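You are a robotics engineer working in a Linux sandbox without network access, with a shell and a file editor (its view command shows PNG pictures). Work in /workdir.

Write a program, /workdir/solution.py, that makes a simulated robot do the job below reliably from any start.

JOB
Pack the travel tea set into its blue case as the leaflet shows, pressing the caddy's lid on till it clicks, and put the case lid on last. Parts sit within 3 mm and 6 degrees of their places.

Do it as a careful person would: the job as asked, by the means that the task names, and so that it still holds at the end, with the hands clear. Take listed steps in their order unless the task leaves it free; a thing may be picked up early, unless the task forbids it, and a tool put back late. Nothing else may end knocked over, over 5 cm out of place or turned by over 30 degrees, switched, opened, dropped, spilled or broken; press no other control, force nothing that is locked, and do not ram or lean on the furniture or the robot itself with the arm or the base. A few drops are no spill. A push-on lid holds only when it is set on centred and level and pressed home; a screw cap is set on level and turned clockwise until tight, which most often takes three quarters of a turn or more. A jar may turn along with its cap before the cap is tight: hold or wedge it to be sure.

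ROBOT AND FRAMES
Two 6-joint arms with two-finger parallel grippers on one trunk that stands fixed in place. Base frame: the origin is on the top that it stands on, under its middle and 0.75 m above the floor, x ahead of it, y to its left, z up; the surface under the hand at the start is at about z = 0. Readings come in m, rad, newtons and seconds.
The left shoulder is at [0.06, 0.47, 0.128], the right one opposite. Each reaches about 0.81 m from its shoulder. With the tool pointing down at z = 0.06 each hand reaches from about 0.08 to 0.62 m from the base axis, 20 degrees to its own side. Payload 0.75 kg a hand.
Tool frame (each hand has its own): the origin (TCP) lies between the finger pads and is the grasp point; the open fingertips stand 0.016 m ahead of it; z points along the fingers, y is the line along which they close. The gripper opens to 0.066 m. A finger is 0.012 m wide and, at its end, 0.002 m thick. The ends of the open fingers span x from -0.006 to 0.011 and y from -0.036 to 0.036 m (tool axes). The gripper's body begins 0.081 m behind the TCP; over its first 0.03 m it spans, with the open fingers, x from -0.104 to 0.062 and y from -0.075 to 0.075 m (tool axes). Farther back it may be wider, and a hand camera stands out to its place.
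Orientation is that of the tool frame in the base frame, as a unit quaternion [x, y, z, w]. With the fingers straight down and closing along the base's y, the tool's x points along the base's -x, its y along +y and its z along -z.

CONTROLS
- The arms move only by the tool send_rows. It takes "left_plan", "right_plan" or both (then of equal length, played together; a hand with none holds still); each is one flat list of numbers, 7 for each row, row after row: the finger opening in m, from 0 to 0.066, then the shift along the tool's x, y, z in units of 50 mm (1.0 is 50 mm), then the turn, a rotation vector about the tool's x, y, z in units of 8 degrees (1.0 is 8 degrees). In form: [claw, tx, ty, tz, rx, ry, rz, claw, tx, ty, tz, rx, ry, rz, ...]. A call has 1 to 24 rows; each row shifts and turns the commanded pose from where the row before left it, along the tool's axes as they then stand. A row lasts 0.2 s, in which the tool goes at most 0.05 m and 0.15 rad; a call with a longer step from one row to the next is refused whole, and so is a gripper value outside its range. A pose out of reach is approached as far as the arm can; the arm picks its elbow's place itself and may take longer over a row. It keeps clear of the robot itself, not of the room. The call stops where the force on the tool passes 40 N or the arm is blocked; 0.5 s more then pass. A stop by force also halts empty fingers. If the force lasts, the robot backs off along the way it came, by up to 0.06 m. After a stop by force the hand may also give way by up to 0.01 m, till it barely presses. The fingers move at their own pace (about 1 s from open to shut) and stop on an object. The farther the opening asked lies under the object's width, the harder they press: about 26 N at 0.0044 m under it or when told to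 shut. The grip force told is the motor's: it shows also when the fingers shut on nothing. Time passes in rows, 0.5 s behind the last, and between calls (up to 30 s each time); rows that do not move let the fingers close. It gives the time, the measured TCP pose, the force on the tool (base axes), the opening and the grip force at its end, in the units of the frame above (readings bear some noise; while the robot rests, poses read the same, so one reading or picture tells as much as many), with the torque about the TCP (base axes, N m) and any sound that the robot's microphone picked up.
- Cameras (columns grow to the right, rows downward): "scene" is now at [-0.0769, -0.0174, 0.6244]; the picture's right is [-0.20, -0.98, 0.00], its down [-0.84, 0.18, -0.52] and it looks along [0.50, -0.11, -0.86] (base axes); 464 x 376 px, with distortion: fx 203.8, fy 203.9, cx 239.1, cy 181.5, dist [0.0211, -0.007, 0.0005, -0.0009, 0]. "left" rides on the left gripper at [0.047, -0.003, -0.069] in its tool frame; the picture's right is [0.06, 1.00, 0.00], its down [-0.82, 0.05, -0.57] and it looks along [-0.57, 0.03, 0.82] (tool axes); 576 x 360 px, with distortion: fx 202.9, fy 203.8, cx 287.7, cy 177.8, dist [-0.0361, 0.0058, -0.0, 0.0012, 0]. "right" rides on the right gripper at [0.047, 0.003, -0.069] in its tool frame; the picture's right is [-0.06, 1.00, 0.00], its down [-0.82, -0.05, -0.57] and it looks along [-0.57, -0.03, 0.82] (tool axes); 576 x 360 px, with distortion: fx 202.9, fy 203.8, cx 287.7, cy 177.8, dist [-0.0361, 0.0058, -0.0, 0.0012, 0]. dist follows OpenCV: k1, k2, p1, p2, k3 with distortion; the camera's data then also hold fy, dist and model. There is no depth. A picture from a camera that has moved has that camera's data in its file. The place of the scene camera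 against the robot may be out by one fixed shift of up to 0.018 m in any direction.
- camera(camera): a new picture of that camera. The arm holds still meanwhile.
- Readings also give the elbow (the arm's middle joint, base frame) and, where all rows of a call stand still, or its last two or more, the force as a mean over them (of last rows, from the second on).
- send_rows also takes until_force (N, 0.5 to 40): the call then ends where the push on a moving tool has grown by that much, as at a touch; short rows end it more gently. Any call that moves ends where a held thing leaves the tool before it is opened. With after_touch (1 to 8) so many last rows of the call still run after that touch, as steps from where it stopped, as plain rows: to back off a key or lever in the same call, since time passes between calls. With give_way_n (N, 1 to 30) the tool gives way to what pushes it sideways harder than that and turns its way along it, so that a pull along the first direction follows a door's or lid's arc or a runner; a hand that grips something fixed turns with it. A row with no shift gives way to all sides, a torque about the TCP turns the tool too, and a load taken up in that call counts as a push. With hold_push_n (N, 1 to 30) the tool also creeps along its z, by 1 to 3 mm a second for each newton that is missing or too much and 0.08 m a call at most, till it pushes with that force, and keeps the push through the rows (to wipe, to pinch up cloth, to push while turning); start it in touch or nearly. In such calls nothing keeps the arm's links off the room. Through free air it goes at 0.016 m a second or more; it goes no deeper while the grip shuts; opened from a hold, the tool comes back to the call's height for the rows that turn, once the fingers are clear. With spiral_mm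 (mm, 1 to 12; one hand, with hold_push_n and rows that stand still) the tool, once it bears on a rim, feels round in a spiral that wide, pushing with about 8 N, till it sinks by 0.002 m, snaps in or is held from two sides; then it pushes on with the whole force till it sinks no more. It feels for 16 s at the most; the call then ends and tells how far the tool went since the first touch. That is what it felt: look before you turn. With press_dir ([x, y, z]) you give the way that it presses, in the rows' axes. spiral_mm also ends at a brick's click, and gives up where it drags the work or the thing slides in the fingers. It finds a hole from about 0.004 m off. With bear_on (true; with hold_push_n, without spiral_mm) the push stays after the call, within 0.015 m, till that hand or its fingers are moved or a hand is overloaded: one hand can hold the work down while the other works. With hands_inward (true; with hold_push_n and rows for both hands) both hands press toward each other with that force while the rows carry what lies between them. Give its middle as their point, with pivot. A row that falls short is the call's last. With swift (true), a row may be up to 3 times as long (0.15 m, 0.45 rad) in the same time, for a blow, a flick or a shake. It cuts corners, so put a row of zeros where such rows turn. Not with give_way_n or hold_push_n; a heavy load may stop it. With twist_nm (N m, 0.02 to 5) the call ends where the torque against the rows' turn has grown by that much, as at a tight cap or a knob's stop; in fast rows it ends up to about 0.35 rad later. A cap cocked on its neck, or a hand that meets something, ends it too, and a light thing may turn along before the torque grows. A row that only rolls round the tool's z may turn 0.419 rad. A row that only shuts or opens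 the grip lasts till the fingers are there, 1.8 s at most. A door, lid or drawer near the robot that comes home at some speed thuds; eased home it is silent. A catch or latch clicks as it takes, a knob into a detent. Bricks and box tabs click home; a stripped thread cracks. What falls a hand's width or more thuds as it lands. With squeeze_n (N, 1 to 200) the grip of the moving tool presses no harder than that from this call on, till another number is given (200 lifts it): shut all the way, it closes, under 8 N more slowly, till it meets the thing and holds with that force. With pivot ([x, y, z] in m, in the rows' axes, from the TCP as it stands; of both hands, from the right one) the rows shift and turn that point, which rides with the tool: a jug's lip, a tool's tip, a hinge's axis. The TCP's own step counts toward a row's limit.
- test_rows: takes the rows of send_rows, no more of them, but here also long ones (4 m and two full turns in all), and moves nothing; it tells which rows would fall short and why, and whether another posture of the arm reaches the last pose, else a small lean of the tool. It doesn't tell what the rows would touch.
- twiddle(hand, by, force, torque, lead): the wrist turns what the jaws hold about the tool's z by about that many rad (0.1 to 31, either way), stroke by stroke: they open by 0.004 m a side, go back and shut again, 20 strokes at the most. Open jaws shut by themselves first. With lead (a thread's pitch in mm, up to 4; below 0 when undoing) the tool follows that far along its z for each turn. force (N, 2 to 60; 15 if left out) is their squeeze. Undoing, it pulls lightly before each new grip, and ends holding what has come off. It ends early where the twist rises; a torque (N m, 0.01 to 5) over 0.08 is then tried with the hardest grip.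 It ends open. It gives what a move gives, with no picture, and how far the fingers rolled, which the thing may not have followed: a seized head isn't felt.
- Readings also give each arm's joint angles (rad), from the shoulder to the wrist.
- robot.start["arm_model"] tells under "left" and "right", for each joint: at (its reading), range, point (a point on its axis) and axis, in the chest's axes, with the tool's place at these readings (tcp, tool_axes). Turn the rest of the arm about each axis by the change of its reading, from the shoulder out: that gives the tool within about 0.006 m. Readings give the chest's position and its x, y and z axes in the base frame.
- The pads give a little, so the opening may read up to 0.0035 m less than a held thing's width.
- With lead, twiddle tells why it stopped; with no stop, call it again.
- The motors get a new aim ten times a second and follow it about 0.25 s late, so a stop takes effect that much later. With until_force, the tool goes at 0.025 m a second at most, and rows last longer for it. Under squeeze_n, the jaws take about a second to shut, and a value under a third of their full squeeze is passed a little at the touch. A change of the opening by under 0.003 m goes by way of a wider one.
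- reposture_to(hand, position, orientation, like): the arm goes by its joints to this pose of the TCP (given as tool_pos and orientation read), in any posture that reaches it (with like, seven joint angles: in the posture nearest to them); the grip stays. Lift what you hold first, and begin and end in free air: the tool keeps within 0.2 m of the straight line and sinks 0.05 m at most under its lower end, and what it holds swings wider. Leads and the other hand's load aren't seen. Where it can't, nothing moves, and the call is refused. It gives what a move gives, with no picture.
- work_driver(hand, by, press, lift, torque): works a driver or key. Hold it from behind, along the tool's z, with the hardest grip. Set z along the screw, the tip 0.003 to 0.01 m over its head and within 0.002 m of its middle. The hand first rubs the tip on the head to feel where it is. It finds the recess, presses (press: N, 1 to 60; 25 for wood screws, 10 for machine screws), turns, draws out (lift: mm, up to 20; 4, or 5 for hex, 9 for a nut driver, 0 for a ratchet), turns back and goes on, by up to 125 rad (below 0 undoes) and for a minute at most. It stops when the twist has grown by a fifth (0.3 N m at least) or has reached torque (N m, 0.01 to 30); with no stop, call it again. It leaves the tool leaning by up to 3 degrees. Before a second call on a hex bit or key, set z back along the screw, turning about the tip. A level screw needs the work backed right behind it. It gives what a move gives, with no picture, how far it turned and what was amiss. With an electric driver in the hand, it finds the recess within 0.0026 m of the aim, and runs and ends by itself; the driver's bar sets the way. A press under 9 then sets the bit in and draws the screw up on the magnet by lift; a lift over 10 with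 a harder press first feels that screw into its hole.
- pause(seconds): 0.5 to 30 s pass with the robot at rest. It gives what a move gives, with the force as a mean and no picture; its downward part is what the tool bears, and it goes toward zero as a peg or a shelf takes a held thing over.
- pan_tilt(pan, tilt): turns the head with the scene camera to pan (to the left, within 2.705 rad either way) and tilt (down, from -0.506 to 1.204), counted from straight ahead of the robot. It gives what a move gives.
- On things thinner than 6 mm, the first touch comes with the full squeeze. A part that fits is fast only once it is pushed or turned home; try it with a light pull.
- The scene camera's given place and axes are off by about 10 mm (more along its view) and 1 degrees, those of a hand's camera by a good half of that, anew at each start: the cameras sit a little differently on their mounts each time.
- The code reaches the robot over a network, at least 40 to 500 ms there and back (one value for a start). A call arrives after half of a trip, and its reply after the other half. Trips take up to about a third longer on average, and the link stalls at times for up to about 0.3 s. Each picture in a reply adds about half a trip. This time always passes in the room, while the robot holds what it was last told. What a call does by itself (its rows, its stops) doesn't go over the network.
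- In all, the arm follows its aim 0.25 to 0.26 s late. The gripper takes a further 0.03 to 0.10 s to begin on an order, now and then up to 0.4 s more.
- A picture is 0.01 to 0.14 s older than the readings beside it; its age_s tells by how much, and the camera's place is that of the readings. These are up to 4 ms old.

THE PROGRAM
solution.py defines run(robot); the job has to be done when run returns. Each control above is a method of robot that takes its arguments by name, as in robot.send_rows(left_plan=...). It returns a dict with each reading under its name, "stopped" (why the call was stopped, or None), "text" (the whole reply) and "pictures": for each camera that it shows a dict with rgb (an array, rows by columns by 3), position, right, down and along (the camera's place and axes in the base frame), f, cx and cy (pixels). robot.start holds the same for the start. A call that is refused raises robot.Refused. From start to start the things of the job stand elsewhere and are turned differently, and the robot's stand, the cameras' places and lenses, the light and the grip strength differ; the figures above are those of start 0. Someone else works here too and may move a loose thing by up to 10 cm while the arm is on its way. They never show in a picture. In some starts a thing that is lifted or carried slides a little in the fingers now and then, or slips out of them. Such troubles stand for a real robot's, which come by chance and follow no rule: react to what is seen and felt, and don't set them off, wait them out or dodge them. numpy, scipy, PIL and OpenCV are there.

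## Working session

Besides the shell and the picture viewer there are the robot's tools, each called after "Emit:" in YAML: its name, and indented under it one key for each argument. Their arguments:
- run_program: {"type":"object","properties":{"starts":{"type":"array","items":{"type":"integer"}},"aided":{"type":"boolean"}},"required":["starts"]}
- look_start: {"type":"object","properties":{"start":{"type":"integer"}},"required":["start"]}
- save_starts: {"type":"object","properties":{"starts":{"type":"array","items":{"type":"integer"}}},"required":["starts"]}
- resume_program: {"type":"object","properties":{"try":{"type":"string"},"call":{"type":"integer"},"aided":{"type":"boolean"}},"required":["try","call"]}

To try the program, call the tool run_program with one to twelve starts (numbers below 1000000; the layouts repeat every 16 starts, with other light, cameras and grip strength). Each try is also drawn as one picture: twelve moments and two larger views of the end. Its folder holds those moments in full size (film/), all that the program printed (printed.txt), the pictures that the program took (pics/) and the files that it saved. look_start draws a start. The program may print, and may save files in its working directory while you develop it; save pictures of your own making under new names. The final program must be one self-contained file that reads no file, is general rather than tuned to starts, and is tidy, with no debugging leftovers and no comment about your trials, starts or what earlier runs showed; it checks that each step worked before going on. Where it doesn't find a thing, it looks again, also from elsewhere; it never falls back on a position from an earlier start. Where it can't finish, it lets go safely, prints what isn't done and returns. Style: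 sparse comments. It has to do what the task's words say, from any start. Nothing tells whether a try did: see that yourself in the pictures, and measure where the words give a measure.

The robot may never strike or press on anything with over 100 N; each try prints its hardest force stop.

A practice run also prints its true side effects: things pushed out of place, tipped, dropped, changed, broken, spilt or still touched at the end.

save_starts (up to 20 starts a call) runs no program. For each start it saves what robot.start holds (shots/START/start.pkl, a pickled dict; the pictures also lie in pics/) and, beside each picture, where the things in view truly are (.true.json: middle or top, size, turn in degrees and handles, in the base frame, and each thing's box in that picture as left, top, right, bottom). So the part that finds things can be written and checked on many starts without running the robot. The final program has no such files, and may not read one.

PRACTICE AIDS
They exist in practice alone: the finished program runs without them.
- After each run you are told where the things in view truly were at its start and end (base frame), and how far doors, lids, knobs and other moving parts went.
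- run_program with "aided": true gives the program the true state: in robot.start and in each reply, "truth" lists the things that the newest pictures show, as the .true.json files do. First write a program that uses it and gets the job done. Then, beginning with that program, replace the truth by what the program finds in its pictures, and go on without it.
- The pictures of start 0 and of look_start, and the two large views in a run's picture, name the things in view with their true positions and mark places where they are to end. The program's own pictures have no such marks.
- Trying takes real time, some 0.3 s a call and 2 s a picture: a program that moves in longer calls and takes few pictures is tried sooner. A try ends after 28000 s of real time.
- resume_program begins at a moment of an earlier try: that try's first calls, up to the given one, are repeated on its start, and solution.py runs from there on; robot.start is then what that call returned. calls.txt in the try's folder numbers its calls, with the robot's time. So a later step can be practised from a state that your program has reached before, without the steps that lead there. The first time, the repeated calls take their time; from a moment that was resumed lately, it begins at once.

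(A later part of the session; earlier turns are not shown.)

Emit:
run_program:
  starts: [1054,1056,1058,1059,1062,1063]
  aided: true

```text
start 1054: the program ran to its end; ended at 150 s after 60 calls; force stops 0; side effects: none; picture: runs/026_start1054/film.png
truly, at the start (base frame, m): green tea cup middle [0.285, 0.198, 0.029], turned 56.0 degrees; green tea cup middle [0.215, 0.125, 0.029], turned -90.0 degrees; green tea cup middle [0.228, -0.048, 0.029], turned -132.0 degrees; green tea cup middle [0.134, 0.033, 0.024], turned 123.0 degrees; green travel teapot middle [0.38, 0.221, 0.037], turned -102.0 degrees; steel tea strainer middle [0.387, 0.113, 0.033], turned 81.0 degrees; green teapot lid middle [0.126, 0.124, 0.014], turned 85.0 degrees; red tea caddy middle [0.093, -0.127, 0.031], turned -74.0 degrees; blue case lid middle [0.27, -0.304, 0.069], turned 147.0 degrees; gold caddy lid middle [0.215, -0.12, 0.017], turned -90.0 degrees; tea set case middle [0.35, -0.04, 0.023], turned -90.0 degrees; tea set work board middle [0.3, -0.07, 0.005], turned -90.0 degrees; tea set leaflet middle [0.552, -0.06, 0.133], turned -90.0 degrees; wooden bead middle [0.243, 0.28, 0.021], turned 10.0 degrees; wooden bead middle [0.251, 0.293, 0.021], turned 135.0 degrees; wooden bead middle [0.229, 0.287, 0.021], turned -14.0 degrees
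truly, at the end (base frame, m): green tea cup middle [0.285, 0.198, 0.029], turned 56.0 degrees; green tea cup middle [0.215, 0.125, 0.029], turned -90.0 degrees; green tea cup middle [0.228, -0.048, 0.029], turned -132.0 degrees; green tea cup middle [0.134, 0.033, 0.024], turned 123.0 degrees; green travel teapot middle [0.38, 0.221, 0.037], turned -102.0 degrees; steel tea strainer middle [0.387, 0.113, 0.033], turned 81.0 degrees; green teapot lid middle [0.126, 0.124, 0.014], turned 85.0 degrees; red tea caddy middle [0.093, -0.127, 0.031], turned -74.0 degrees; blue case lid middle [0.27, -0.304, 0.069], turned 147.0 degrees; gold caddy lid middle [0.215, -0.12, 0.017], turned -90.0 degrees; wooden bead middle [0.229, 0.287, 0.021], turned -14.0 degrees; case lid middle [0.234, 0.331, 0.029], turned to -0.0 degrees (shut 0.0, open 170.0); wooden bead middle [0.223, 0.307, 0.021], turned 85.0 degrees; wooden bead middle [0.228, 0.321, 0.021], turned -150.0 degrees; upper notebook cover middle [0.287, 0.363, 0.014], turned to -0.0 degrees (shut 0.0, open 178.0); bead case middle [0.234, 0.331, 0.021], turned -117.0 degrees
truly, parts that move: case lid turns from 0 (shut) to 170 (open) degrees: -0 at the start, -0 to -0 on the way, -0 at the end; upper notebook cover turns from 0 (shut) to 178 (open) degrees: -0 at the start, -0 to -0 on the way, -0 at the end; lower notebook cover turns from 0 (shut) to 178 (open) degrees: -0 at the start, -0 to -0 on the way, -0 at the end
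cad -0~4 v2 | cad -0~3 v2 | cad 3~5 v1 | cad -1~4 v1 | tea 2~4 v1 | tea -1~4 v1
real 265 s, cpu 49 s, 22 pictures, 38 calls, t=150

start 1056: the program ran to its end; ended at 151 s after 57 calls; force stops 0; side effects: none; picture: runs/026_start1056/film.png
truly, at the start (base frame, m): green tea cup middle [0.225, 0.119, 0.029], turned -165.0 degrees; green tea cup middle [0.095, 0.165, 0.02], turned 20.0 degrees; green tea cup middle [0.162, 0.027, 0.029], turned 161.0 degrees; green tea cup middle [0.378, 0.29, 0.02], turned 39.0 degrees; green travel teapot middle [0.385, 0.198, 0.037], turned -90.0 degrees; steel tea strainer middle [0.385, 0.125, 0.033], turned -90.0 degrees; green teapot lid middle [0.3, 0.205, 0.023], turned -90.0 degrees; red tea caddy middle [0.413, -0.193, 0.04], turned 172.0 degrees; blue case lid middle [0.255, -0.351, 0.069], turned 149.0 degrees; gold caddy lid middle [0.212, -0.078, 0.017], turned -132.0 degrees; tea set case middle [0.35, -0.04, 0.023], turned -90.0 degrees; tea set work board middle [0.3, -0.07, 0.005], turned -90.0 degrees; tea set leaflet middle [0.552, -0.06, 0.133], turned -90.0 degrees; wooden bead middle [0.243, 0.28, 0.021], turned 10.0 degrees; wooden bead middle [0.251, 0.293, 0.021], turned 135.0 degrees; wooden bead middle [0.229, 0.287, 0.021], turned -14.0 degrees
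truly, at the end (base frame, m): green tea cup middle [0.225, 0.119, 0.029], turned -165.0 degrees; green tea cup middle [0.095, 0.165, 0.02], turned 20.0 degrees; green tea cup middle [0.162, 0.027, 0.029], turned 161.0 degrees; green tea cup middle [0.378, 0.29, 0.02], turned 39.0 degrees; green travel teapot middle [0.385, 0.198, 0.037], turned -90.0 degrees; steel tea strainer middle [0.385, 0.125, 0.033], turned -90.0 degrees; green teapot lid middle [0.3, 0.205, 0.023], turned -90.0 degrees; red tea caddy middle [0.413, -0.193, 0.04], turned 172.0 degrees; blue case lid middle [0.255, -0.351, 0.069], turned 149.0 degrees; gold caddy lid middle [0.212, -0.078, 0.017], turned -132.0 degrees; marker cap middle [0.531, 0.328, 0.045], turned -16.0 degrees; plastic spatula middle [0.479, 0.357, 0.033], turned -149.0 degrees; blue jumbo whiteboard marker middle [0.489, 0.366, 0.043], turned -168.0 degrees; marker cap middle [0.479, 0.351, 0.017], turned -87.0 degrees; game controller middle [0.584, 0.276, 0.02], turned 34.0 degrees; blue slim whiteboard marker middle [0.521, 0.364, 0.031], turned -165.0 degrees
truly, parts that move: case lid turns from 0 (shut) to 170 (open) degrees: -0 at the start, -0 to -0 on the way, -0 at the end; upper notebook cover turns from 0 (shut) to 178 (open) degrees: -0 at the start, -0 to -0 on the way, -0 at the end; lower notebook cover turns from 0 (shut) to 178 (open) degrees: -0 at the start, -0 to -0 on the way, -0 at the end
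cad 1~4 v1 | cad -0~4 v1 | cad 1~5 v1 | cad -1~4 v1 | tea 0~6 v1 | tea 2~4 v2
real 284 s, cpu 50 s, 21 pictures, 36 calls, t=150

start 1058: the program ran to its end; ended at 137 s after 51 calls; force stops 0; side effects: none; picture: runs/026_start1058/film.png
truly, at the start (base frame, m): green tea cup middle [0.164, 0.033, 0.029], turned 93.0 degrees; green tea cup middle [0.145, -0.218, 0.026], turned -97.0 degrees; green tea cup middle [0.165, -0.127, 0.029], turned -168.0 degrees; green tea cup middle [0.3, 0.125, 0.029], turned -90.0 degrees; green travel teapot middle [0.385, 0.216, 0.037], turned -176.0 degrees; steel tea strainer middle [0.385, 0.125, 0.033], turned -90.0 degrees; green teapot lid middle [0.216, 0.175, 0.023], turned 135.0 degrees; red tea caddy middle [0.227, 0.062, 0.04], turned 105.0 degrees; blue case lid middle [0.3, -0.28, 0.069], turned 0.0 degrees; gold caddy lid middle [0.105, 0.153, 0.008], turned 119.0 degrees; tea set case middle [0.35, -0.04, 0.023], turned -90.0 degrees; tea set work board middle [0.3, -0.07, 0.005], turned -90.0 degrees; tea set leaflet middle [0.552, -0.06, 0.133], turned -90.0 degrees; wooden bead middle [0.243, 0.28, 0.021], turned 10.0 degrees; wooden bead middle [0.251, 0.293, 0.021], turned 135.0 degrees; wooden bead middle [0.257, 0.307, 0.021], turned -100.0 degrees
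truly, at the end (base frame, m): green tea cup middle [0.164, 0.033, 0.029], turned 93.0 degrees; green tea cup middle [0.145, -0.218, 0.026], turned -97.0 degrees; green tea cup middle [0.165, -0.127, 0.029], turned -168.0 degrees; green tea cup middle [0.3, 0.125, 0.029], turned -90.0 degrees; green travel teapot middle [0.385, 0.216, 0.037], turned -176.0 degrees; steel tea strainer middle [0.385, 0.125, 0.033], turned -90.0 degrees; green teapot lid middle [0.216, 0.175, 0.023], turned 135.0 degrees; red tea caddy middle [0.227, 0.062, 0.04], turned 105.0 degrees; blue case lid middle [0.3, -0.28, 0.069], turned 0.0 degrees; gold caddy lid middle [0.105, 0.153, 0.008], turned 119.0 degrees; wooden bead middle [0.243, 0.28, 0.021], turned 10.0 degrees; wooden bead middle [0.251, 0.293, 0.021], turned 135.0 degrees; wooden bead middle [0.257, 0.307, 0.021], turned -100.0 degrees; wooden bead middle [0.229, 0.287, 0.021], turned -14.0 degrees; wooden bead middle [0.238, 0.3, 0.021], turned 109.0 degrees; wooden bead middle [0.242, 0.314, 0.021], turned -125.0 degrees
truly, parts that move: case lid turns from 0 (shut) to 170 (open) degrees: -0 at the start, -0 to -0 on the way, -0 at the end; upper notebook cover turns from 0 (shut) to 178 (open) degrees: -0 at the start, -0 to -0 on the way, -0 at the end
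cad 1~4 v1 | cad -9~10 v2 | cad -0~4 v1 | cad -1~4 v1 | tea 1~2 v1 | tea 3~4 v1
real 269 s, cpu 54 s, 21 pictures, 30 calls, t=137

start 1059: the program ran to its end; ended at 165 s after 61 calls; force stops 0; side effects: none; picture: runs/026_start1059/film.png
truly, at the start (base frame, m): green tea cup middle [0.259, 0.193, 0.029], turned 104.0 degrees; green tea cup middle [0.204, 0.101, 0.029], turned -104.0 degrees; green tea cup middle [0.14, -0.031, 0.025], turned -14.0 degrees; green tea cup middle [0.345, 0.335, 0.02], turned -63.0 degrees; green travel teapot middle [0.422, 0.208, 0.037], turned -14.0 degrees; steel tea strainer middle [0.385, 0.125, 0.033], turned -90.0 degrees; green teapot lid middle [0.137, 0.213, 0.018], turned -52.0 degrees; red tea caddy middle [0.312, 0.125, 0.04], turned -2.0 degrees; blue case lid middle [0.212, -0.301, 0.069], turned -16.0 degrees; gold caddy lid middle [0.22, 0.031, 0.017], turned -70.0 degrees; tea set case middle [0.35, -0.04, 0.023], turned -90.0 degrees; tea set work board middle [0.3, -0.07, 0.005], turned -90.0 degrees; wooden bead middle [0.238, 0.324, 0.021], turned 16.0 degrees; wooden bead middle [0.245, 0.338, 0.021], turned 141.0 degrees; tea set leaflet middle [0.552, -0.06, 0.133], turned -90.0 degrees; wooden bead middle [0.249, 0.352, 0.021], turned -94.0 degrees
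truly, at the end (base frame, m): green tea cup middle [0.259, 0.193, 0.029], turned 104.0 degrees; green tea cup middle [0.204, 0.101, 0.029], turned -104.0 degrees; green tea cup middle [0.14, -0.031, 0.025], turned -14.0 degrees; green tea cup middle [0.345, 0.335, 0.02], turned -63.0 degrees; green travel teapot middle [0.422, 0.208, 0.037], turned -14.0 degrees; steel tea strainer middle [0.385, 0.125, 0.033], turned -90.0 degrees; green teapot lid middle [0.137, 0.213, 0.018], turned -52.0 degrees; red tea caddy middle [0.312, 0.125, 0.04], turned -2.0 degrees; blue case lid middle [0.212, -0.301, 0.069], turned -16.0 degrees; gold caddy lid middle [0.22, 0.031, 0.017], turned -70.0 degrees; marker cap middle [0.531, 0.328, 0.045], turned -16.0 degrees; plastic spatula middle [0.479, 0.357, 0.033], turned -149.0 degrees; blue jumbo whiteboard marker middle [0.489, 0.366, 0.043], turned -168.0 degrees; marker cap middle [0.479, 0.351, 0.017], turned -87.0 degrees; blue slim whiteboard marker middle [0.521, 0.364, 0.031], turned -165.0 degrees; blue pocket whiteboard marker middle [0.505, 0.378, 0.039], turned -160.0 degrees
truly, parts that move: case lid turns from 0 (shut) to 170 (open) degrees: -0 at the start, -0 to -0 on the way, -0 at the end; upper notebook cover turns from 0 (shut) to 178 (open) degrees: -0 at the start, -0 to -0 on the way, -0 at the end; lower notebook cover turns from 0 (shut) to 178 (open) degrees: -0 at the start, -0 to -0 on the way, -0 at the end
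cad 0~4 v1 | cad 1~4 v2 | cad -3~4 v2 | cad 1~5 v2 | tea 0~2 v1 | tea 1~6 v1
real 285 s, cpu 52 s, 23 pictures, 38 calls, t=165

start 1062: the program ran to its end; ended at 193 s after 75 calls; force stops 0; side effects: none; picture: runs/026_start1062/film.png
truly, at the start (base frame, m): green tea cup middle [0.223, -0.003, 0.029], turned 151.0 degrees; green tea cup middle [0.17, 0.075, 0.029], turned 130.0 degrees; green tea cup middle [0.065, -0.079, 0.02], turned 175.0 degrees; green tea cup middle [0.267, 0.076, 0.029], turned -20.0 degrees; green travel teapot middle [0.385, 0.148, 0.037], turned -90.0 degrees; steel tea strainer middle [0.307, 0.163, 0.033], turned -142.0 degrees; green teapot lid middle [0.056, 0.146, 0.014], turned 70.0 degrees; red tea caddy middle [0.132, -0.053, 0.035], turned -159.0 degrees; blue case lid middle [0.314, -0.414, 0.069], turned 60.0 degrees; gold caddy lid middle [0.235, -0.186, 0.017], turned 2.0 degrees; tea set case middle [0.35, -0.09, 0.023], turned -90.0 degrees; tea set work board middle [0.3, -0.12, 0.005], turned -90.0 degrees; tea set leaflet middle [0.552, -0.11, 0.133], turned -90.0 degrees; wooden bead middle [0.243, 0.23, 0.021], turned 10.0 degrees; wooden bead middle [0.251, 0.243, 0.021], turned 135.0 degrees; wooden bead middle [0.229, 0.237, 0.021], turned -14.0 degrees
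truly, at the end (base frame, m): green tea cup middle [0.223, -0.003, 0.029], turned 151.0 degrees; green tea cup middle [0.17, 0.075, 0.029], turned 130.0 degrees; green tea cup middle [0.065, -0.079, 0.02], turned 175.0 degrees; green tea cup middle [0.267, 0.076, 0.029], turned -20.0 degrees; green travel teapot middle [0.385, 0.148, 0.037], turned -90.0 degrees; steel tea strainer middle [0.307, 0.163, 0.033], turned -142.0 degrees; green teapot lid middle [0.056, 0.146, 0.014], turned 70.0 degrees; red tea caddy middle [0.132, -0.053, 0.035], turned -159.0 degrees; blue case lid middle [0.314, -0.414, 0.069], turned 60.0 degrees; gold caddy lid middle [0.235, -0.186, 0.017], turned 2.0 degrees; plastic spatula middle [0.479, 0.307, 0.033], turned -149.0 degrees; blue jumbo whiteboard marker middle [0.489, 0.316, 0.043], turned -168.0 degrees; marker cap middle [0.531, 0.278, 0.045], turned -16.0 degrees; wooden bead middle [0.251, 0.243, 0.021], turned 135.0 degrees; wooden bead middle [0.257, 0.257, 0.021], turned -100.0 degrees; marker cap middle [0.481, 0.32, 0.013], turned -89.0 degrees
truly, parts that move: case lid turns from 0 (shut) to 170 (open) degrees: -0 at the start, -0 to -0 on the way, -0 at the end; upper notebook cover turns from 0 (shut) to 178 (open) degrees: -0 at the start, -0 to -0 on the way, -0 at the end; lower notebook cover turns from 0 (shut) to 178 (open) degrees: -0 at the start, -0 to -0 on the way, -0 at the end
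cad 4~9 v3 | cad -0~5 v4! | cad -1~4 v1 | cad -1~3 v3 | tea -2~4 v1 | tea 0~6 v1
real 331 s, cpu 52 s, 27 pictures, 48 calls, t=193

start 1063: the program ran to its end; ended at 177 s after 64 calls; force stops 0; side effects: none; picture: runs/026_start1063/film.png
truly, at the start (base frame, m): green tea cup middle [0.284, 0.2, 0.029], turned -142.0 degrees; green tea cup middle [0.134, -0.175, 0.024], turned 118.0 degrees; green tea cup middle [0.214, 0.101, 0.029], turned 13.0 degrees; green tea cup middle [0.11, 0.225, 0.02], turned 144.0 degrees; green travel teapot middle [0.4, 0.211, 0.037], turned 57.0 degrees; steel tea strainer middle [0.375, 0.114, 0.033], turned -99.0 degrees; green teapot lid middle [0.142, -0.003, 0.019], turned -160.0 degrees; red tea caddy middle [0.233, -0.091, 0.04], turned -61.0 degrees; blue case lid middle [0.312, -0.311, 0.069], turned -36.0 degrees; gold caddy lid middle [0.132, 0.142, 0.008], turned 91.0 degrees; tea set case middle [0.35, -0.04, 0.023], turned -90.0 degrees; tea set work board middle [0.3, -0.07, 0.005], turned -90.0 degrees; tea set leaflet middle [0.552, -0.06, 0.133], turned -90.0 degrees; wooden bead middle [0.243, 0.28, 0.021], turned 10.0 degrees; wooden bead middle [0.251, 0.293, 0.021], turned 135.0 degrees; wooden bead middle [0.229, 0.287, 0.021], turned -14.0 degrees
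truly, at the end (base frame, m): green tea cup middle [0.284, 0.2, 0.029], turned -142.0 degrees; green tea cup middle [0.134, -0.175, 0.024], turned 118.0 degrees; green tea cup middle [0.214, 0.101, 0.029], turned 13.0 degrees; green tea cup middle [0.11, 0.225, 0.02], turned 144.0 degrees; green travel teapot middle [0.379, 0.189, 0.037], turned 60.0 degrees; steel tea strainer middle [0.375, 0.114, 0.033], turned -99.0 degrees; green teapot lid middle [0.142, -0.003, 0.019], turned -160.0 degrees; red tea caddy middle [0.233, -0.091, 0.04], turned -61.0 degrees; blue case lid middle [0.312, -0.311, 0.069], turned -36.0 degrees; gold caddy lid middle [0.132, 0.142, 0.008], turned 91.0 degrees; case lid middle [0.234, 0.331, 0.029], turned to -0.0 degrees (shut 0.0, open 170.0); bead case middle [0.234, 0.331, 0.021], turned -117.0 degrees; upper notebook cover middle [0.287, 0.363, 0.014], turned to -0.0 degrees (shut 0.0, open 178.0); notebook middle [0.287, 0.363, 0.01], turned -72.0 degrees; lower notebook cover middle [0.286, 0.361, 0.007], turned to -0.0 degrees (shut 0.0, open 178.0); notebook middle [0.286, 0.361, 0.003], turned -73.0 degrees
truly, parts that move: case lid turns from 0 (shut) to 170 (open) degrees: -0 at the start, -0 to -0 on the way, -0 at the end; upper notebook cover turns from 0 (shut) to 178 (open) degrees: -0 at the start, -0 to -0 on the way, -0 at the end; lower notebook cover turns from 0 (shut) to 178 (open) degrees: -0 at the start, -0 to -0 on the way, -0 at the end
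cad 1~4 v2 | cad 1~4 v1 | cad 1~4 v2 | cad 2~4 v2 | tea 0~2 v1? | tea 3~4 v1
real 315 s, cpu 53 s, 23 pictures, 41 calls, t=176
```

```bash
cd /workdir && ls && wc -l src/*.py && grep -n "CERTAIN" src/*.py && sed -n 1,140p src/70_task.py
```

```text
pics
runs
shots
solution.py
src
src_015
src_018
src_019
src_020
src_021
src_023
start0
tools
v
  192 src/10_geom.py
  234 src/20_arm.py
  242 src/30_shapes.py
   86 src/40_vision.py
  274 src/45_search.py
   82 src/50_calib.py
  190 src/60_plan.py
  172 src/65_table.py
  505 src/70_task.py
 1977 total
src/70_task.py:13:CERTAIN = 10 * DEG
src/70_task.py:25:    if turned.doubt >= max(CERTAIN, thing.doubt):
src/70_task.py:27:    if thing.doubt < CERTAIN and abs(wrap(turned.pose.yaw - thing.pose.yaw)) > 2 * CERTAIN:
src/70_task.py:187:            if lying(part) or part.doubt < CERTAIN and (views or part.shape is not CADDY):
src/70_task.py:194:        if part.doubt >= CERTAIN and not lying(part) and self.attempts[len(table.packed)] < ATTEMPTS / 2:
src/70_task.py:255:        seen = turned if turned.doubt < CERTAIN else seen


# ---------------------------------------------------------------- the job

# x, y, z, yaw and pitch of the tool for pictures that cover each arm's side of the table
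SURVEY = {"right": [(0.32, -0.09, 0.24, 50, -5), (0.17, -0.08, 0.27, 10, -15), (0.28, -0.36, 0.3, 0, -15), (0.35, -0.23, 0.29, 80, -15)],
          "left": [(0.36, 0.33, 0.27, 0, -15), (0.17, 0.27, 0.27, -10, -15), (0.13, 0.08, 0.27, -80, -15), (0.31, 0.14, 0.25, -45, -10)]}
ROUND_THE_CASE = [(55, 5, 0), (130, 0, -15), (-20, 10, 15)]
STEADY = (2 * MM, 2 * MM, 2 * MM, 0.012, 0.012, 0.02)
NEARBY = (3 * MM, 3 * MM, 3 * MM, 0.07, 0.07, 0.07)
LEVEL = (3 * MM, 3 * MM, 3 * MM, 0.004, 0.004, 0.07)
CLOSE, WIDE = (5, 3, 2, 1.5, 1.5), (12, 8, 5, 3, 2, 1.5, 1.5)
CERTAIN = 10 * DEG
SEATED = 5.2 * MM
LID_HOVER = 22 * MM  # lower down, the case lid's rim can't be told from the case's in a picture
ATTEMPTS = 14
STACK = (TEAPOT, STRAINER, TEAPOT_LID)  # their play adds up, so they are centred with more care
# where each attempt at a slot aims, in shares of the play along the tool's x and y
NUDGES = np.array([(0, 0, 0), (0, 0, 0), (0.6, 0, 0), (-0.6, 0, 0), (0, 0.6, 0), (0, -0.6, 0)])


def refined(thing, views, others):
    """The thing, turned anew where these views tell of its spout or label. If they go against what was sure, it is in doubt."""
    turned = thing if lying(thing) else oriented(thing, views, others)
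    if turned.doubt >= max(CERTAIN, thing.doubt):
        return thing
    if thing.doubt < CERTAIN and abs(wrap(turned.pose.yaw - thing.pose.yaw)) > 2 * CERTAIN:
        turned.doubt = np.pi
    return turned


def measure(guesses, view, others, spread=NEARBY):
    """The best fit to one picture from these guesses; one far from the first guess has to be clearly better."""
    fits = [fit(guess, [view], others, spread, reaches, play=0.01) for guess in guesses for reaches in (CLOSE, WIDE)]
    return max(fits, key=lambda thing: thing.score - 0.1 * ramp(norm(thing.hull - guesses[0].hull, axis=1).max(), 0, 9 * MM))


class Packer:
    def __init__(self, robot):
        self.arms = [Arm(robot, "right"), Arm(robot, "left")]
        self.table = Table(self.arms)
        self.active, self.watcher = self.arms[0], None
        self.lid_rest = None
        self.case_lost, self.hunts = False, 0
        self.attempts = [0] * len(ORDER)

    def other(self, arm):
        return self.arms[1 - self.arms.index(arm)]

    def clicked(self):
        return any(arm.clicked for arm in self.arms)

    def nearest(self, point):
        return min(self.arms, key=lambda arm: norm(arm.shoulder - point))

    # ---- moving and looking

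    def in_the_way(self, arm):
        other = self.other(arm)
        return self.table.obstacles() + [part.at(other.pose @ part.pose) for part in [other.load, *HAND_RODS] if part]

    def go(self, arm, target):
        for _ in range(3):
            obstacles = self.in_the_way(arm)
            low = arm.load and arm.load.shape is not CASE_LID and low_route(arm, target, obstacles, self.table.board)
            DBG.say('  low', *([len(low), np.array([(w @ arm.load.pose).p[2] for w in low]).round(3) * 1000] if low else [None])) if arm.load else 0 #dbg
            if arm.move(*(low or route(arm, target, obstacles)), step=0.03 if arm.load else 0.035):
                return
            if arm.reply["stopped"]:
                break
        raise Trouble(f"the {arm.name} arm was held up on its way")

    def park(self, arm):
        target = tool_pose((0.22, -0.4 * arm.side, 0.28), 0.4 * arm.side)
        if norm(arm.pose.p - target.p) > 0.03 and not arm.load and arm is not self.watcher:
            self.go(arm, target)

    def travel(self, arm, target):
        self.park(self.other(arm))
        self.active = arm
        self.go(arm, target)

    def look_from(self, arm, poses, count=None):
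        """Pictures from those of these poses that the arm can get to."""
        views = []
        self.park(self.other(arm))
        for pose in map(arm.eased, poses):
            if len(views) != count and arm.reaches(pose, -MM) and gaps(pose(hand_points(FULL_OPEN)), self.in_the_way(arm)).min() > 0.022:
                try:
                    self.travel(arm, pose)
                except Trouble as trouble:
                    print(trouble)
                views.append(arm.look())
        return views

    def look_round(self, arm, point, distance, angles, count=None, high=0.4):
        return self.look_from(arm, [vantage(arm, point, distance, yaw * arm.side, pitch, roll * arm.side, high)
                                    for yaw, pitch, roll in np.array(angles) * DEG], count)

    def survey(self, arm, shift=0.0):
        return self.look_from(arm, [tool_pose((x - shift, y, z + shift), yaw * DEG + 12 * shift * arm.side, pitch * DEG)
                                    for x, y, z, yaw, pitch in SURVEY[arm.name]])

    # ---- finding things

    def explore(self):
        table, views = self.table, []
        for arm in self.arms:
            guess = table.case and table.case.pose
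            for shift in (0.0, 0.04, 0.02):
                views += self.survey(arm, shift)
                guess = guess or first_sight_of_case(views)
                if guess:
                    break
            else:
                raise Trouble("the case is not to be seen")
            table.set_case(calibrate_on(views, guess))
            table.loose = search([CASE_LID], views, [table.case], table.places()[::5])
            views += self.look_round(arm, table.case.pose.p, 0.21, ROUND_THE_CASE)
        table.set_case(calibrate_on(views, table.case.pose))
        x, y, _ = table.case.pose.p
        table.board = find_flat(Thing(BOARD, upright(x, y, BOARD_TOP)), views, table.screens())
        table.fixed.append(find_flat(Thing(LEAFLET, Pose((x + 0.2, y, 0.138), rot_y(-60 * DEG))), views, table.screens()))
        places = table.places()
        table.discover(ORDER[:-1], views, places[places[:, 2] == 0])
        DBG.world(self) #dbg

    def hunt_case(self):
        self.case_lost = False
        for arm in self.arms:
            views = self.look_round(arm, self.table.case.pose.p, 0.32, ROUND_THE_CASE, 2)
            case = find_flat(self.table.case, views, self.table.screens(self.table.case), 32)
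            if case.score > 0.33:
                return self.table.set_case(case.pose)
        raise Trouble("the case is not to be found")

    def hunt(self, shape):
        """Looks for a lost part: first in the case and about the hand that lost it, then all over."""
        table, arm, near = self.table, self.active, self.active.pose.p * [1, 1, 0]
        turn, self.hunts = 25 * (self.hunts % 3), self.hunts + 1
```

```bash
cd /workdir && sed -n 140,505p src/70_task.py
```

```text
        turn, self.hunts = 25 * (self.hunts % 3), self.hunts + 1
        views = self.look_round(arm, near, 0.42 if shape is CASE_LID else 0.28, [(yaw - turn, -10, 0) for yaw in (20, 100, -50)])
        for attempt in range(3):
            for slot in table.slots(shape) if shape is not CASE_LID else ():
                part = Thing(shape, table.case.pose @ slot)
                for view in best_views(part, views, table.screens(), 1):
                    if colour_match(part, [view], table.screens())[0] > 0.5 and self.inspect(part, view, 0.4):
                        return
            if table.discover([shape], views, table.places(near, 0.8 if attempt else 0.16, dropped=True)):
                return
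            if attempt < 2:
                views += self.survey(self.other(arm), 0.04 * attempt) + self.survey(arm, 0.04 * attempt)
        if not any(thing.shape is shape for thing in table.loose):
            raise Trouble(f"the {shape.name} is not to be found")

    def look_at_part(self, part, views):
        """Measures a loose part anew and gives by how much its turn changed. If it has moved, it is looked for nearby."""
        table, others = self.table, self.table.screens(part)
        seen = fit(part, views, others, (4 * MM, 4 * MM, 3 * MM, 0.1, 0.1, 0.1))
        seen.score = min(seen.score, fit(seen, views[-1:], others, STEADY, CLOSE[2:]).score + 0.12)
        if not lying(part) and judge(seen, views[-1:], others).score < 0.42 and part.shape is not CASE_LID:
            afresh = max(identify(part.shape, part.pose(2 * part.shape.middle) * [1, 1, 0], views[-1:], others),
                         identify_fallen(part.shape, part.middle, views[-1:], others), key=lambda thing: thing.score)
            if afresh.score > seen.score + 0.05:
                seen = spun(afresh, part.pose.yaw - afresh.pose.yaw)
                seen.doubt = part.doubt
        DBG.seen(views[-1].arm, 'look', part, seen, views[-1], others) #dbg
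        if seen.score < SURE + 0.03 or norm(seen.middle - part.middle) > 8 * MM:
            table.loose.remove(part)
            table.discover([part.shape], views[-1:], table.places(part.middle, 0.13))
            raise Trouble(f"the {part.shape.name} is not where it was")
        seen = table.levelled(refined(seen, views, others))
        turn = norm(seen.pose.minus(part.pose)[3:])
        sight = views[-1].pose.p - seen.middle
        part.pose, part.doubt = seen.pose.shifted(sight / sight[2] * max(table.sunk(seen) - 1.5 * MM, 0)), seen.doubt
        return turn

    def study(self, part):
        """Looks closely from several sides till it is plain how the part lies, or where its spout or label is."""
        table, arm, views = self.table, self.nearest(part.middle), []
        if lying(part):
            views = self.look_round(arm, part.middle, 0.22, [(yaw, 20, 0) for yaw in (0, 120, -120, 60, 180, -60)], 3)
            table.loose.remove(part)
            if not table.discover([part.shape], views, table.places(part.middle, 0.06, dropped=True)):
                raise Trouble(f"the {part.shape.name} is not where it was")
            part = table.loose[-1]
        for turn in (120, 240, 90):
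            if lying(part) or part.doubt < CERTAIN and (views or part.shape is not CADDY):
                break
            sides = [vantage(arm, part.middle, distance, part.pose.yaw + (turn + off) * DEG, pitch * DEG, 0, 0.2)
                     for distance, pitch in ((0.18, 18), (0.21, 10), (0.2, -5)) for off in (0, 25, -25)]
            views += self.look_from(arm, sides, 1)
            if views:
                self.look_at_part(part, views)
        if part.doubt >= CERTAIN and not lying(part) and self.attempts[len(table.packed)] < ATTEMPTS / 2:
            raise Trouble(f"it is not plain how the {part.shape.name} is turned")
        return part

    def sight_case(self, view, others):
        """The case's pose as this picture has it."""
        case, others = self.table.case, others + self.table.screens(self.table.case)
        seen = fit(case, [view], others, STEADY, CLOSE, play=0.01)
        if seen.score < 0.4:
            again = measure([case], view, others, (8 * MM, 8 * MM, 2 * MM, 0.012, 0.012, 0.06))
            seen = again if again.score > seen.score + 0.05 else seen
        DBG.seen(view.arm, 'case', case, seen, view, others) #dbg
        if seen.score < 0.22:
            self.case_lost = True
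            raise Trouble("the case is not where it was")
        if norm(seen.pose(CASE.hull) - case.hull, axis=1).max() > 4 * MM:
            self.table.set_case(seen.pose)
        return seen.pose

    # ---- picking up

    def pick(self, arm, part, grip):
        shape, views = part.shape, []
        self.travel(arm, (part.pose @ grip).shifted(APPROACH * way_in(part, part.pose @ grip)))
        for _ in range(2):
            views.append(arm.look())
            if self.look_at_part(part, views) > 15 * DEG:
                raise Trouble(f"the {shape.name} is turned otherwise than it seemed")
            target = part.pose @ grip
            way = way_in(part, target)
            if len(views) == 1:
                arm.move(target.shifted((overlap(part, target) + 0.014) * way), step=0.015)
        arm.opening = wide_opening(shape)
        arm.settle(target.shifted((overlap(part, target) + 6 * MM) * way), 1.5 * MM)
        left = arm.descend(target, way, 4 * MM)
        if left > 5.5 * MM:
            raise Trouble(f"the fingers met something on the way to the {shape.name}")
        arm.settle(target.shifted(max(left, 0) * way), 1.5 * MM, 3)
        arm.set_opening(0)
        DBG.say('  grasp error', arm.pose.minus(target)[:3] * 1000, 'width', arm.width * 1000, arm.reply[arm.name + '_grip_force']) #dbg
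        if not 0.7 * HANDLING[shape].width - 2 * MM < arm.width < HANDLING[shape].width + 4 * MM:
            raise Trouble(f"the fingers did not close on the {shape.name}")
        load = part.at(arm.pose.inv() @ part.pose)
        load.pose.p[1] -= load.pose(HANDLING[shape].contact * UP)[1]
        self.table.loose.remove(part)
        if shape is CASE_LID and not self.table.at_case(part):
            self.lid_rest = self.lid_rest or part.pose
        arm.take(load)
        arm.move(arm.pose.raised(0.02), step=6 * MM)
        self.check_load(arm.look())

    def check_load(self, view):
        """Measures how the part sits in the fingers."""
        load = view.arm.load
        held = load.at(view.tool @ load.pose)
        seen = measure([held], view, ())
        if seen.score < 0.45 or norm(seen.middle - held.middle) > 3 * MM:
            seen = measure([seen, *slides(held, view.tool, (-12, 0, 12))], view, ())
        if seen.score < 0.33:
            seen = measure([seen, *slides(held, view.tool, (-55, -40, -25, 25, 40, 55))], view, ())
        turned = refined(seen, [view], self.table.screens())
        seen = turned if turned.doubt < CERTAIN else seen
        DBG.seen(view.arm, 'hand', held, seen, view, ()) #dbg
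        if seen.score < 0.2:
            return held
        load.pose, load.doubt = view.tool.inv() @ seen.pose, seen.doubt
        return seen

    # ---- setting down

    def let_go(self, arm):
        """Opens the fingers and lifts them clear. Gives the part as it was left."""
        part = arm.load.at(arm.pose @ arm.load.pose)
        arm.load = None
        arm.set_opening(slack_opening(part.shape))
        arm.move(arm.pose.raised(max(overlap(part, arm.pose), 0.012) + 0.012), step=6 * MM)
        arm.opening = FULL_OPEN
        arm.move(arm.pose.raised(0.025))
        return part

    def put_down(self, arm, goal):
        self.travel(arm, goal.raised(0.02) @ arm.load.pose.inv())
        self.check_load(arm.look())
        target = goal @ arm.load.pose.inv()
        arm.settle(target.raised(8 * MM), 2 * MM)
        arm.descend(target.raised(-4 * MM), UP, 4 * MM, 4 * MM)
        self.table.loose.append(self.table.levelled(self.let_go(arm)))

    def put_back(self, arm):
        """Gets rid of the load: on a free spot if it can, else on what is right below the hand."""
        rests = self.table.rests_for_load(arm)[:8:3] if arm.load.shape is not CASE_LID else [self.lid_rest]
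        for rest in filter(None, rests):
            try:
                return self.put_down(arm, rest)
            except Trouble as trouble:
                print(trouble)
                if not arm.load:
                    return
        arm.descend(arm.pose.raised(-arm.pose(arm.load.hull)[:, 2].min() - 4 * MM), UP)
        self.table.loose.append(self.table.levelled(self.let_go(arm)))

    def post_watcher(self, arm):
        """The case lid hides the case from the hand that holds it, so the other hand looks in from low beside it."""
        angles = [(yaw, pitch, 0) for pitch in (48, 40) for yaw in (42, 36, 50, 30)]
        views = self.look_round(arm, self.table.case.pose.p, 0.32, angles, 1, 0.32)
        if not views:
            raise Trouble("the case can't be watched")
        self.table.set_case(self.sight_case(views[0], []))
        self.watcher = arm

    def aim(self, arm, goal):
        """The tool's pose that has its load at the goal."""
        view = arm.look()
        seen = self.check_load(view)
        if self.watcher:
            view = self.watcher.look()
            before = seen #dbg
            seen = measure([seen], view, [self.table.case], STEADY)
            if seen.score < 0.3:
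                seen = measure([seen, *slides(seen, arm.pose, (-16, -8, 0, 8, 16))], view, [self.table.case])
            DBG.seen(view.arm, 'watch', before, seen, view, [self.table.case]) #dbg
            if seen.score < 0.16:
                raise Trouble("the case lid is not seen to hang right")
        target = self.sight_case(view, [seen]) @ goal @ seen.pose.inv() @ arm.pose
        clear = gaps(target(hand_points(arm.width)), self.table.obstacles()).min()
        eased = arm.eased(target)
        if clear < -2.5 * MM or not arm.reaches(eased) or eased.axis @ target.axis < np.cos(3.5 * DEG) or target.axis[2] > -0.7:
            raise Trouble(f"the {seen.shape.name} has shifted too far in the fingers")
        return target

    def insert(self, arm, goal):
        shape = arm.load.shape
        entry, play = HANDLING[shape].entry, HANDLING[shape].play
        hover = entry + (LID_HOVER if shape is CASE_LID else HOVER)
        self.travel(arm, (self.table.case.pose @ goal).raised(entry + clearance(shape)) @ arm.load.pose.inv())
        if shape is CASE_LID:
            target = self.aim(arm, goal)
            arm.settle(target.raised(entry + clearance(shape) - 5 * MM), 2 * MM)
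            if arm.descend(target.raised(hover), UP, 4 * MM, give=9 * MM) > 12 * MM:
                raise Trouble("the case lid caught on something")
        if shape is CADDY_LID:
            arm.clicked = self.other(arm).clicked = False
        for attempt, nudge in enumerate(NUDGES):
            for height in (hover - 4 * MM, entry + 8 * MM):
                target = self.aim(arm, goal) @ Pose(nudge * play)
                target = DBG.spoil(target, shape, attempt) #dbg
                arm.settle(target.raised(height), play / 2)
                DBG.say('  hover error', arm.pose.minus(target.raised(height)) * [1000, 1000, 1000, 57, 57, 57]) #dbg
            seat = target.raised(-3 * MM)
            left = arm.descend(seat, UP, 4.5 * MM, 3.6 * MM) - 3 * MM
            DBG.say('  left', left * 1000) #dbg
            if shape is CASE_LID and left > SEATED and attempt > 0:
                arm.feel_for_hole()
                left = (arm.pose.p - target.p)[2]
                DBG.say('  spiral', arm.pose.minus(target)[:3] * 1000, arm.force) #dbg
            if 3 * MM < left < entry - 9 * MM:
                left = arm.descend(seat, UP) - 3 * MM
            if shape is CADDY_LID and left < entry - 3.5 * MM:
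                arm.press(24 * MM)
                return self.let_go(arm)
            if left < SEATED:
                if shape in STACK:
                    arm.settle(target.raised(left + 0.5 * MM), 0.6 * MM)
                    DBG.say('  trimmed', arm.pose.minus(target)[:3] * 1000, arm.force) #dbg
                return self.let_go(arm)
            arm.move(target.raised(hover), step=5 * MM)
        raise Trouble(f"the {shape.name} does not go in")

    def press_home(self, arm, lid):
        """Presses on the middle of the caddy's lid with the shut fingertips."""
        touch = tool_pose(lid.pose(CADDY_LID.height * UP), np.arctan2(-arm.pose.R[1, 0], -arm.pose.R[0, 0])) @ Pose((-PAD, 0, -TIP))
        self.travel(arm, touch.raised(0.03))
        arm.set_opening(0)
        arm.settle(touch.raised(8 * MM), 1.5 * MM)
        arm.descend(touch, UP, 4 * MM)
        arm.press(36 * MM)
        arm.move(touch.raised(0.04), step=8 * MM)
        arm.set_opening(FULL_OPEN)

    def locate(self, part, view):
        """Measures a part at the case against it. Gives the part, the case's pose and how far the part is off the nearest slot."""
        table, shape = self.table, part.shape
        slot = min(table.slots(shape), key=lambda s: norm((table.case.pose @ s).p - part.pose.p))
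        seated = part.at(upright(*(table.case.pose @ slot).p, part.pose.yaw))
        seen = measure([part, seated], view, table.screens())
        level = measure([seated, seen.at(stood_up(seen))], view, table.screens(), LEVEL)
        DBG.say('  level', level.score, level.support / max(seen.support, 1)) #dbg
        seen = refined(level if level.support > 0.75 * seen.support else seen, [view], table.screens())
        DBG.seen(view.arm, 'set', part, seen, view, table.screens()) #dbg
        case = self.sight_case(view, [seen])
        table.set_case(case)
        return seen.at(case.inv() @ seen.pose), slot

    def inspect(self, part, view, sure=0.3):
        """Looks whether the part sits in one of its slots; if so it counts as packed."""
        table, shape = self.table, part.shape
        local, slot = self.locate(part, view)
        part.pose, part.doubt = table.case.pose @ local.pose, local.doubt
        offset, top = local.middle - slot(shape.middle), local.pose(2 * shape.middle)
        DBG.say('  axis', (top[:2] - Case.POCKETS[0, :2]) * 1000) if shape in STACK else 0 #dbg
        turn = abs(wrap(local.pose.yaw - slot.yaw)) if shape in (TEAPOT, CADDY) else 0
        DBG.say('  seated', offset * 1000, local.pose.tilt / DEG, turn / DEG) #dbg
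        if shape is CADDY_LID:
            if not self.clicked() and local.score > sure and norm(offset[:2]) < 3 * MM and offset[2] < 8 * MM and local.pose.tilt < 9 * DEG:
                self.press_home(view.arm, part)
            seated = self.clicked() and norm(offset[:2]) < 8 * MM
        else:
            down = -7 * MM < offset[2] < max(2.5 * MM, HANDLING[shape].entry / 6) and local.pose.tilt < 5.5 * DEG
            leeway = min(1.9 + 0.2 * self.attempts[len(table.packed)], 3) * MM
            centred = shape not in STACK or norm(top[:2] - Case.POCKETS[0, :2]) < leeway
            seated = local.score > sure and norm(offset[:2]) < 4 * MM and centred and down and turn < 4 * DEG
        if seated:
            x, y, _ = (top + slot.p) / 2  # the slot tells about as much as the picture
            table.packed.append(part.at(upright(x, y, slot.p[2], local.pose.yaw)))
            table.set_case(table.case.pose)
        return seated

    def audit(self):
        """Looks the topmost packed parts over; one that is not seen in its place has to be done again."""
        table = self.table
        doubtful = [part for part in table.packed if part.shape in (TEAPOT_LID, CUP, CADDY_LID)]
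        for angles in ROUND_THE_CASE:
            for view in self.look_round(self.active, table.case.pose.p, 0.24, [angles]) if doubtful else ():
                placed = pieces([table.case.at(self.sight_case(view, []))])
                for part, there in zip(table.packed, placed[1:]):
                    if part in doubtful:
                        others = [thing for thing in placed if thing is not there]
                        seen = fit(there, [view], others, STEADY, (2, 1.5, 1.5), play=0.01)
                        DBG.say('  audit', part.shape.name, seen.score, colour_match(there, [view], others)[0], (seen.middle - there.middle) * 1000) #dbg
                        if seen.score > 0.2 and colour_match(there, [view], others)[0] > 0.5 and norm(seen.middle - there.middle) < 3.5 * MM:
                            doubtful.remove(part)
        if doubtful:
            table.packed.remove(doubtful[0])
            table.set_case(table.case.pose)
            raise Trouble(f"the {doubtful[0].shape.name} is no longer seen in its place")

    # ---- the steps

    def recover(self):
        """Puts back what is held and brings the open hands up."""
        self.watcher = None
        for arm in self.arms:
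            arm.relax()
            if arm.load:
                self.put_back(arm)
            if arm.opening < arm.width - 2 * MM:
                arm.set_opening(arm.width + 0.01)
            if arm.opening < FULL_OPEN:
                arm.move(arm.pose.raised(0.06), step=0.01)
                arm.set_opening(FULL_OPEN)

    def pack(self, shape):
        table = self.table
        if self.case_lost:
            self.hunt_case()
        if shape in table.missing():
            self.hunt(shape)
        if not any(thing.shape is shape for thing in table.loose):
            return
        part = self.study(table.choose(shape))
        aside = self.lid_rest if shape is CASE_LID and table.at_case(part) else None
        closing = shape is CASE_LID and not aside
        if closing:
            self.audit()
        plan = table.plan(part, aside)
        DBG.plan(table, part, plan) #dbg
        arm = plan.arm
        arm.tried += [part.pose @ plan.grip] + ([table.case.pose @ plan.goal @ plan.grip] if plan.direct else [])
        if closing:
            self.post_watcher(self.other(arm))
        self.pick(arm, part, plan.grip)
        if not plan.direct:
            return self.put_down(arm, plan.goal)
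        part = self.insert(arm, plan.goal)
        if not self.inspect(part, (self.watcher or arm).look()):
            table.loose.append(table.levelled(part))
            raise Trouble(f"the {shape.name} does not sit right")
        for arm in self.arms:
            arm.tried = []

    def work(self):
        table = self.table
        while table.to_do() and self.attempts[len(table.packed)] < ATTEMPTS:
            self.attempts[len(table.packed)] += 1
            try:
                self.recover()
                DBG.checkpoint(self) #dbg
                self.pack(table.to_do()[0])
            except Trouble as trouble:
                print(trouble)

    def finish(self):
        for _ in range(3):
            try:
                self.recover()
                for arm in (self.active, self.other(self.active)):
                    self.park(arm)
                return
            except Trouble as trouble:
                print(trouble)


def run(robot):
    packer = Packer(robot)
    try:
        packer.explore()
        packer.work()
    except Trouble as trouble:
        print(trouble)
    packer.finish()
    left = [shape.name for shape in packer.table.to_do()]
    print("Not packed: " + ", ".join(left) if left else "The tea set is packed.")
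```

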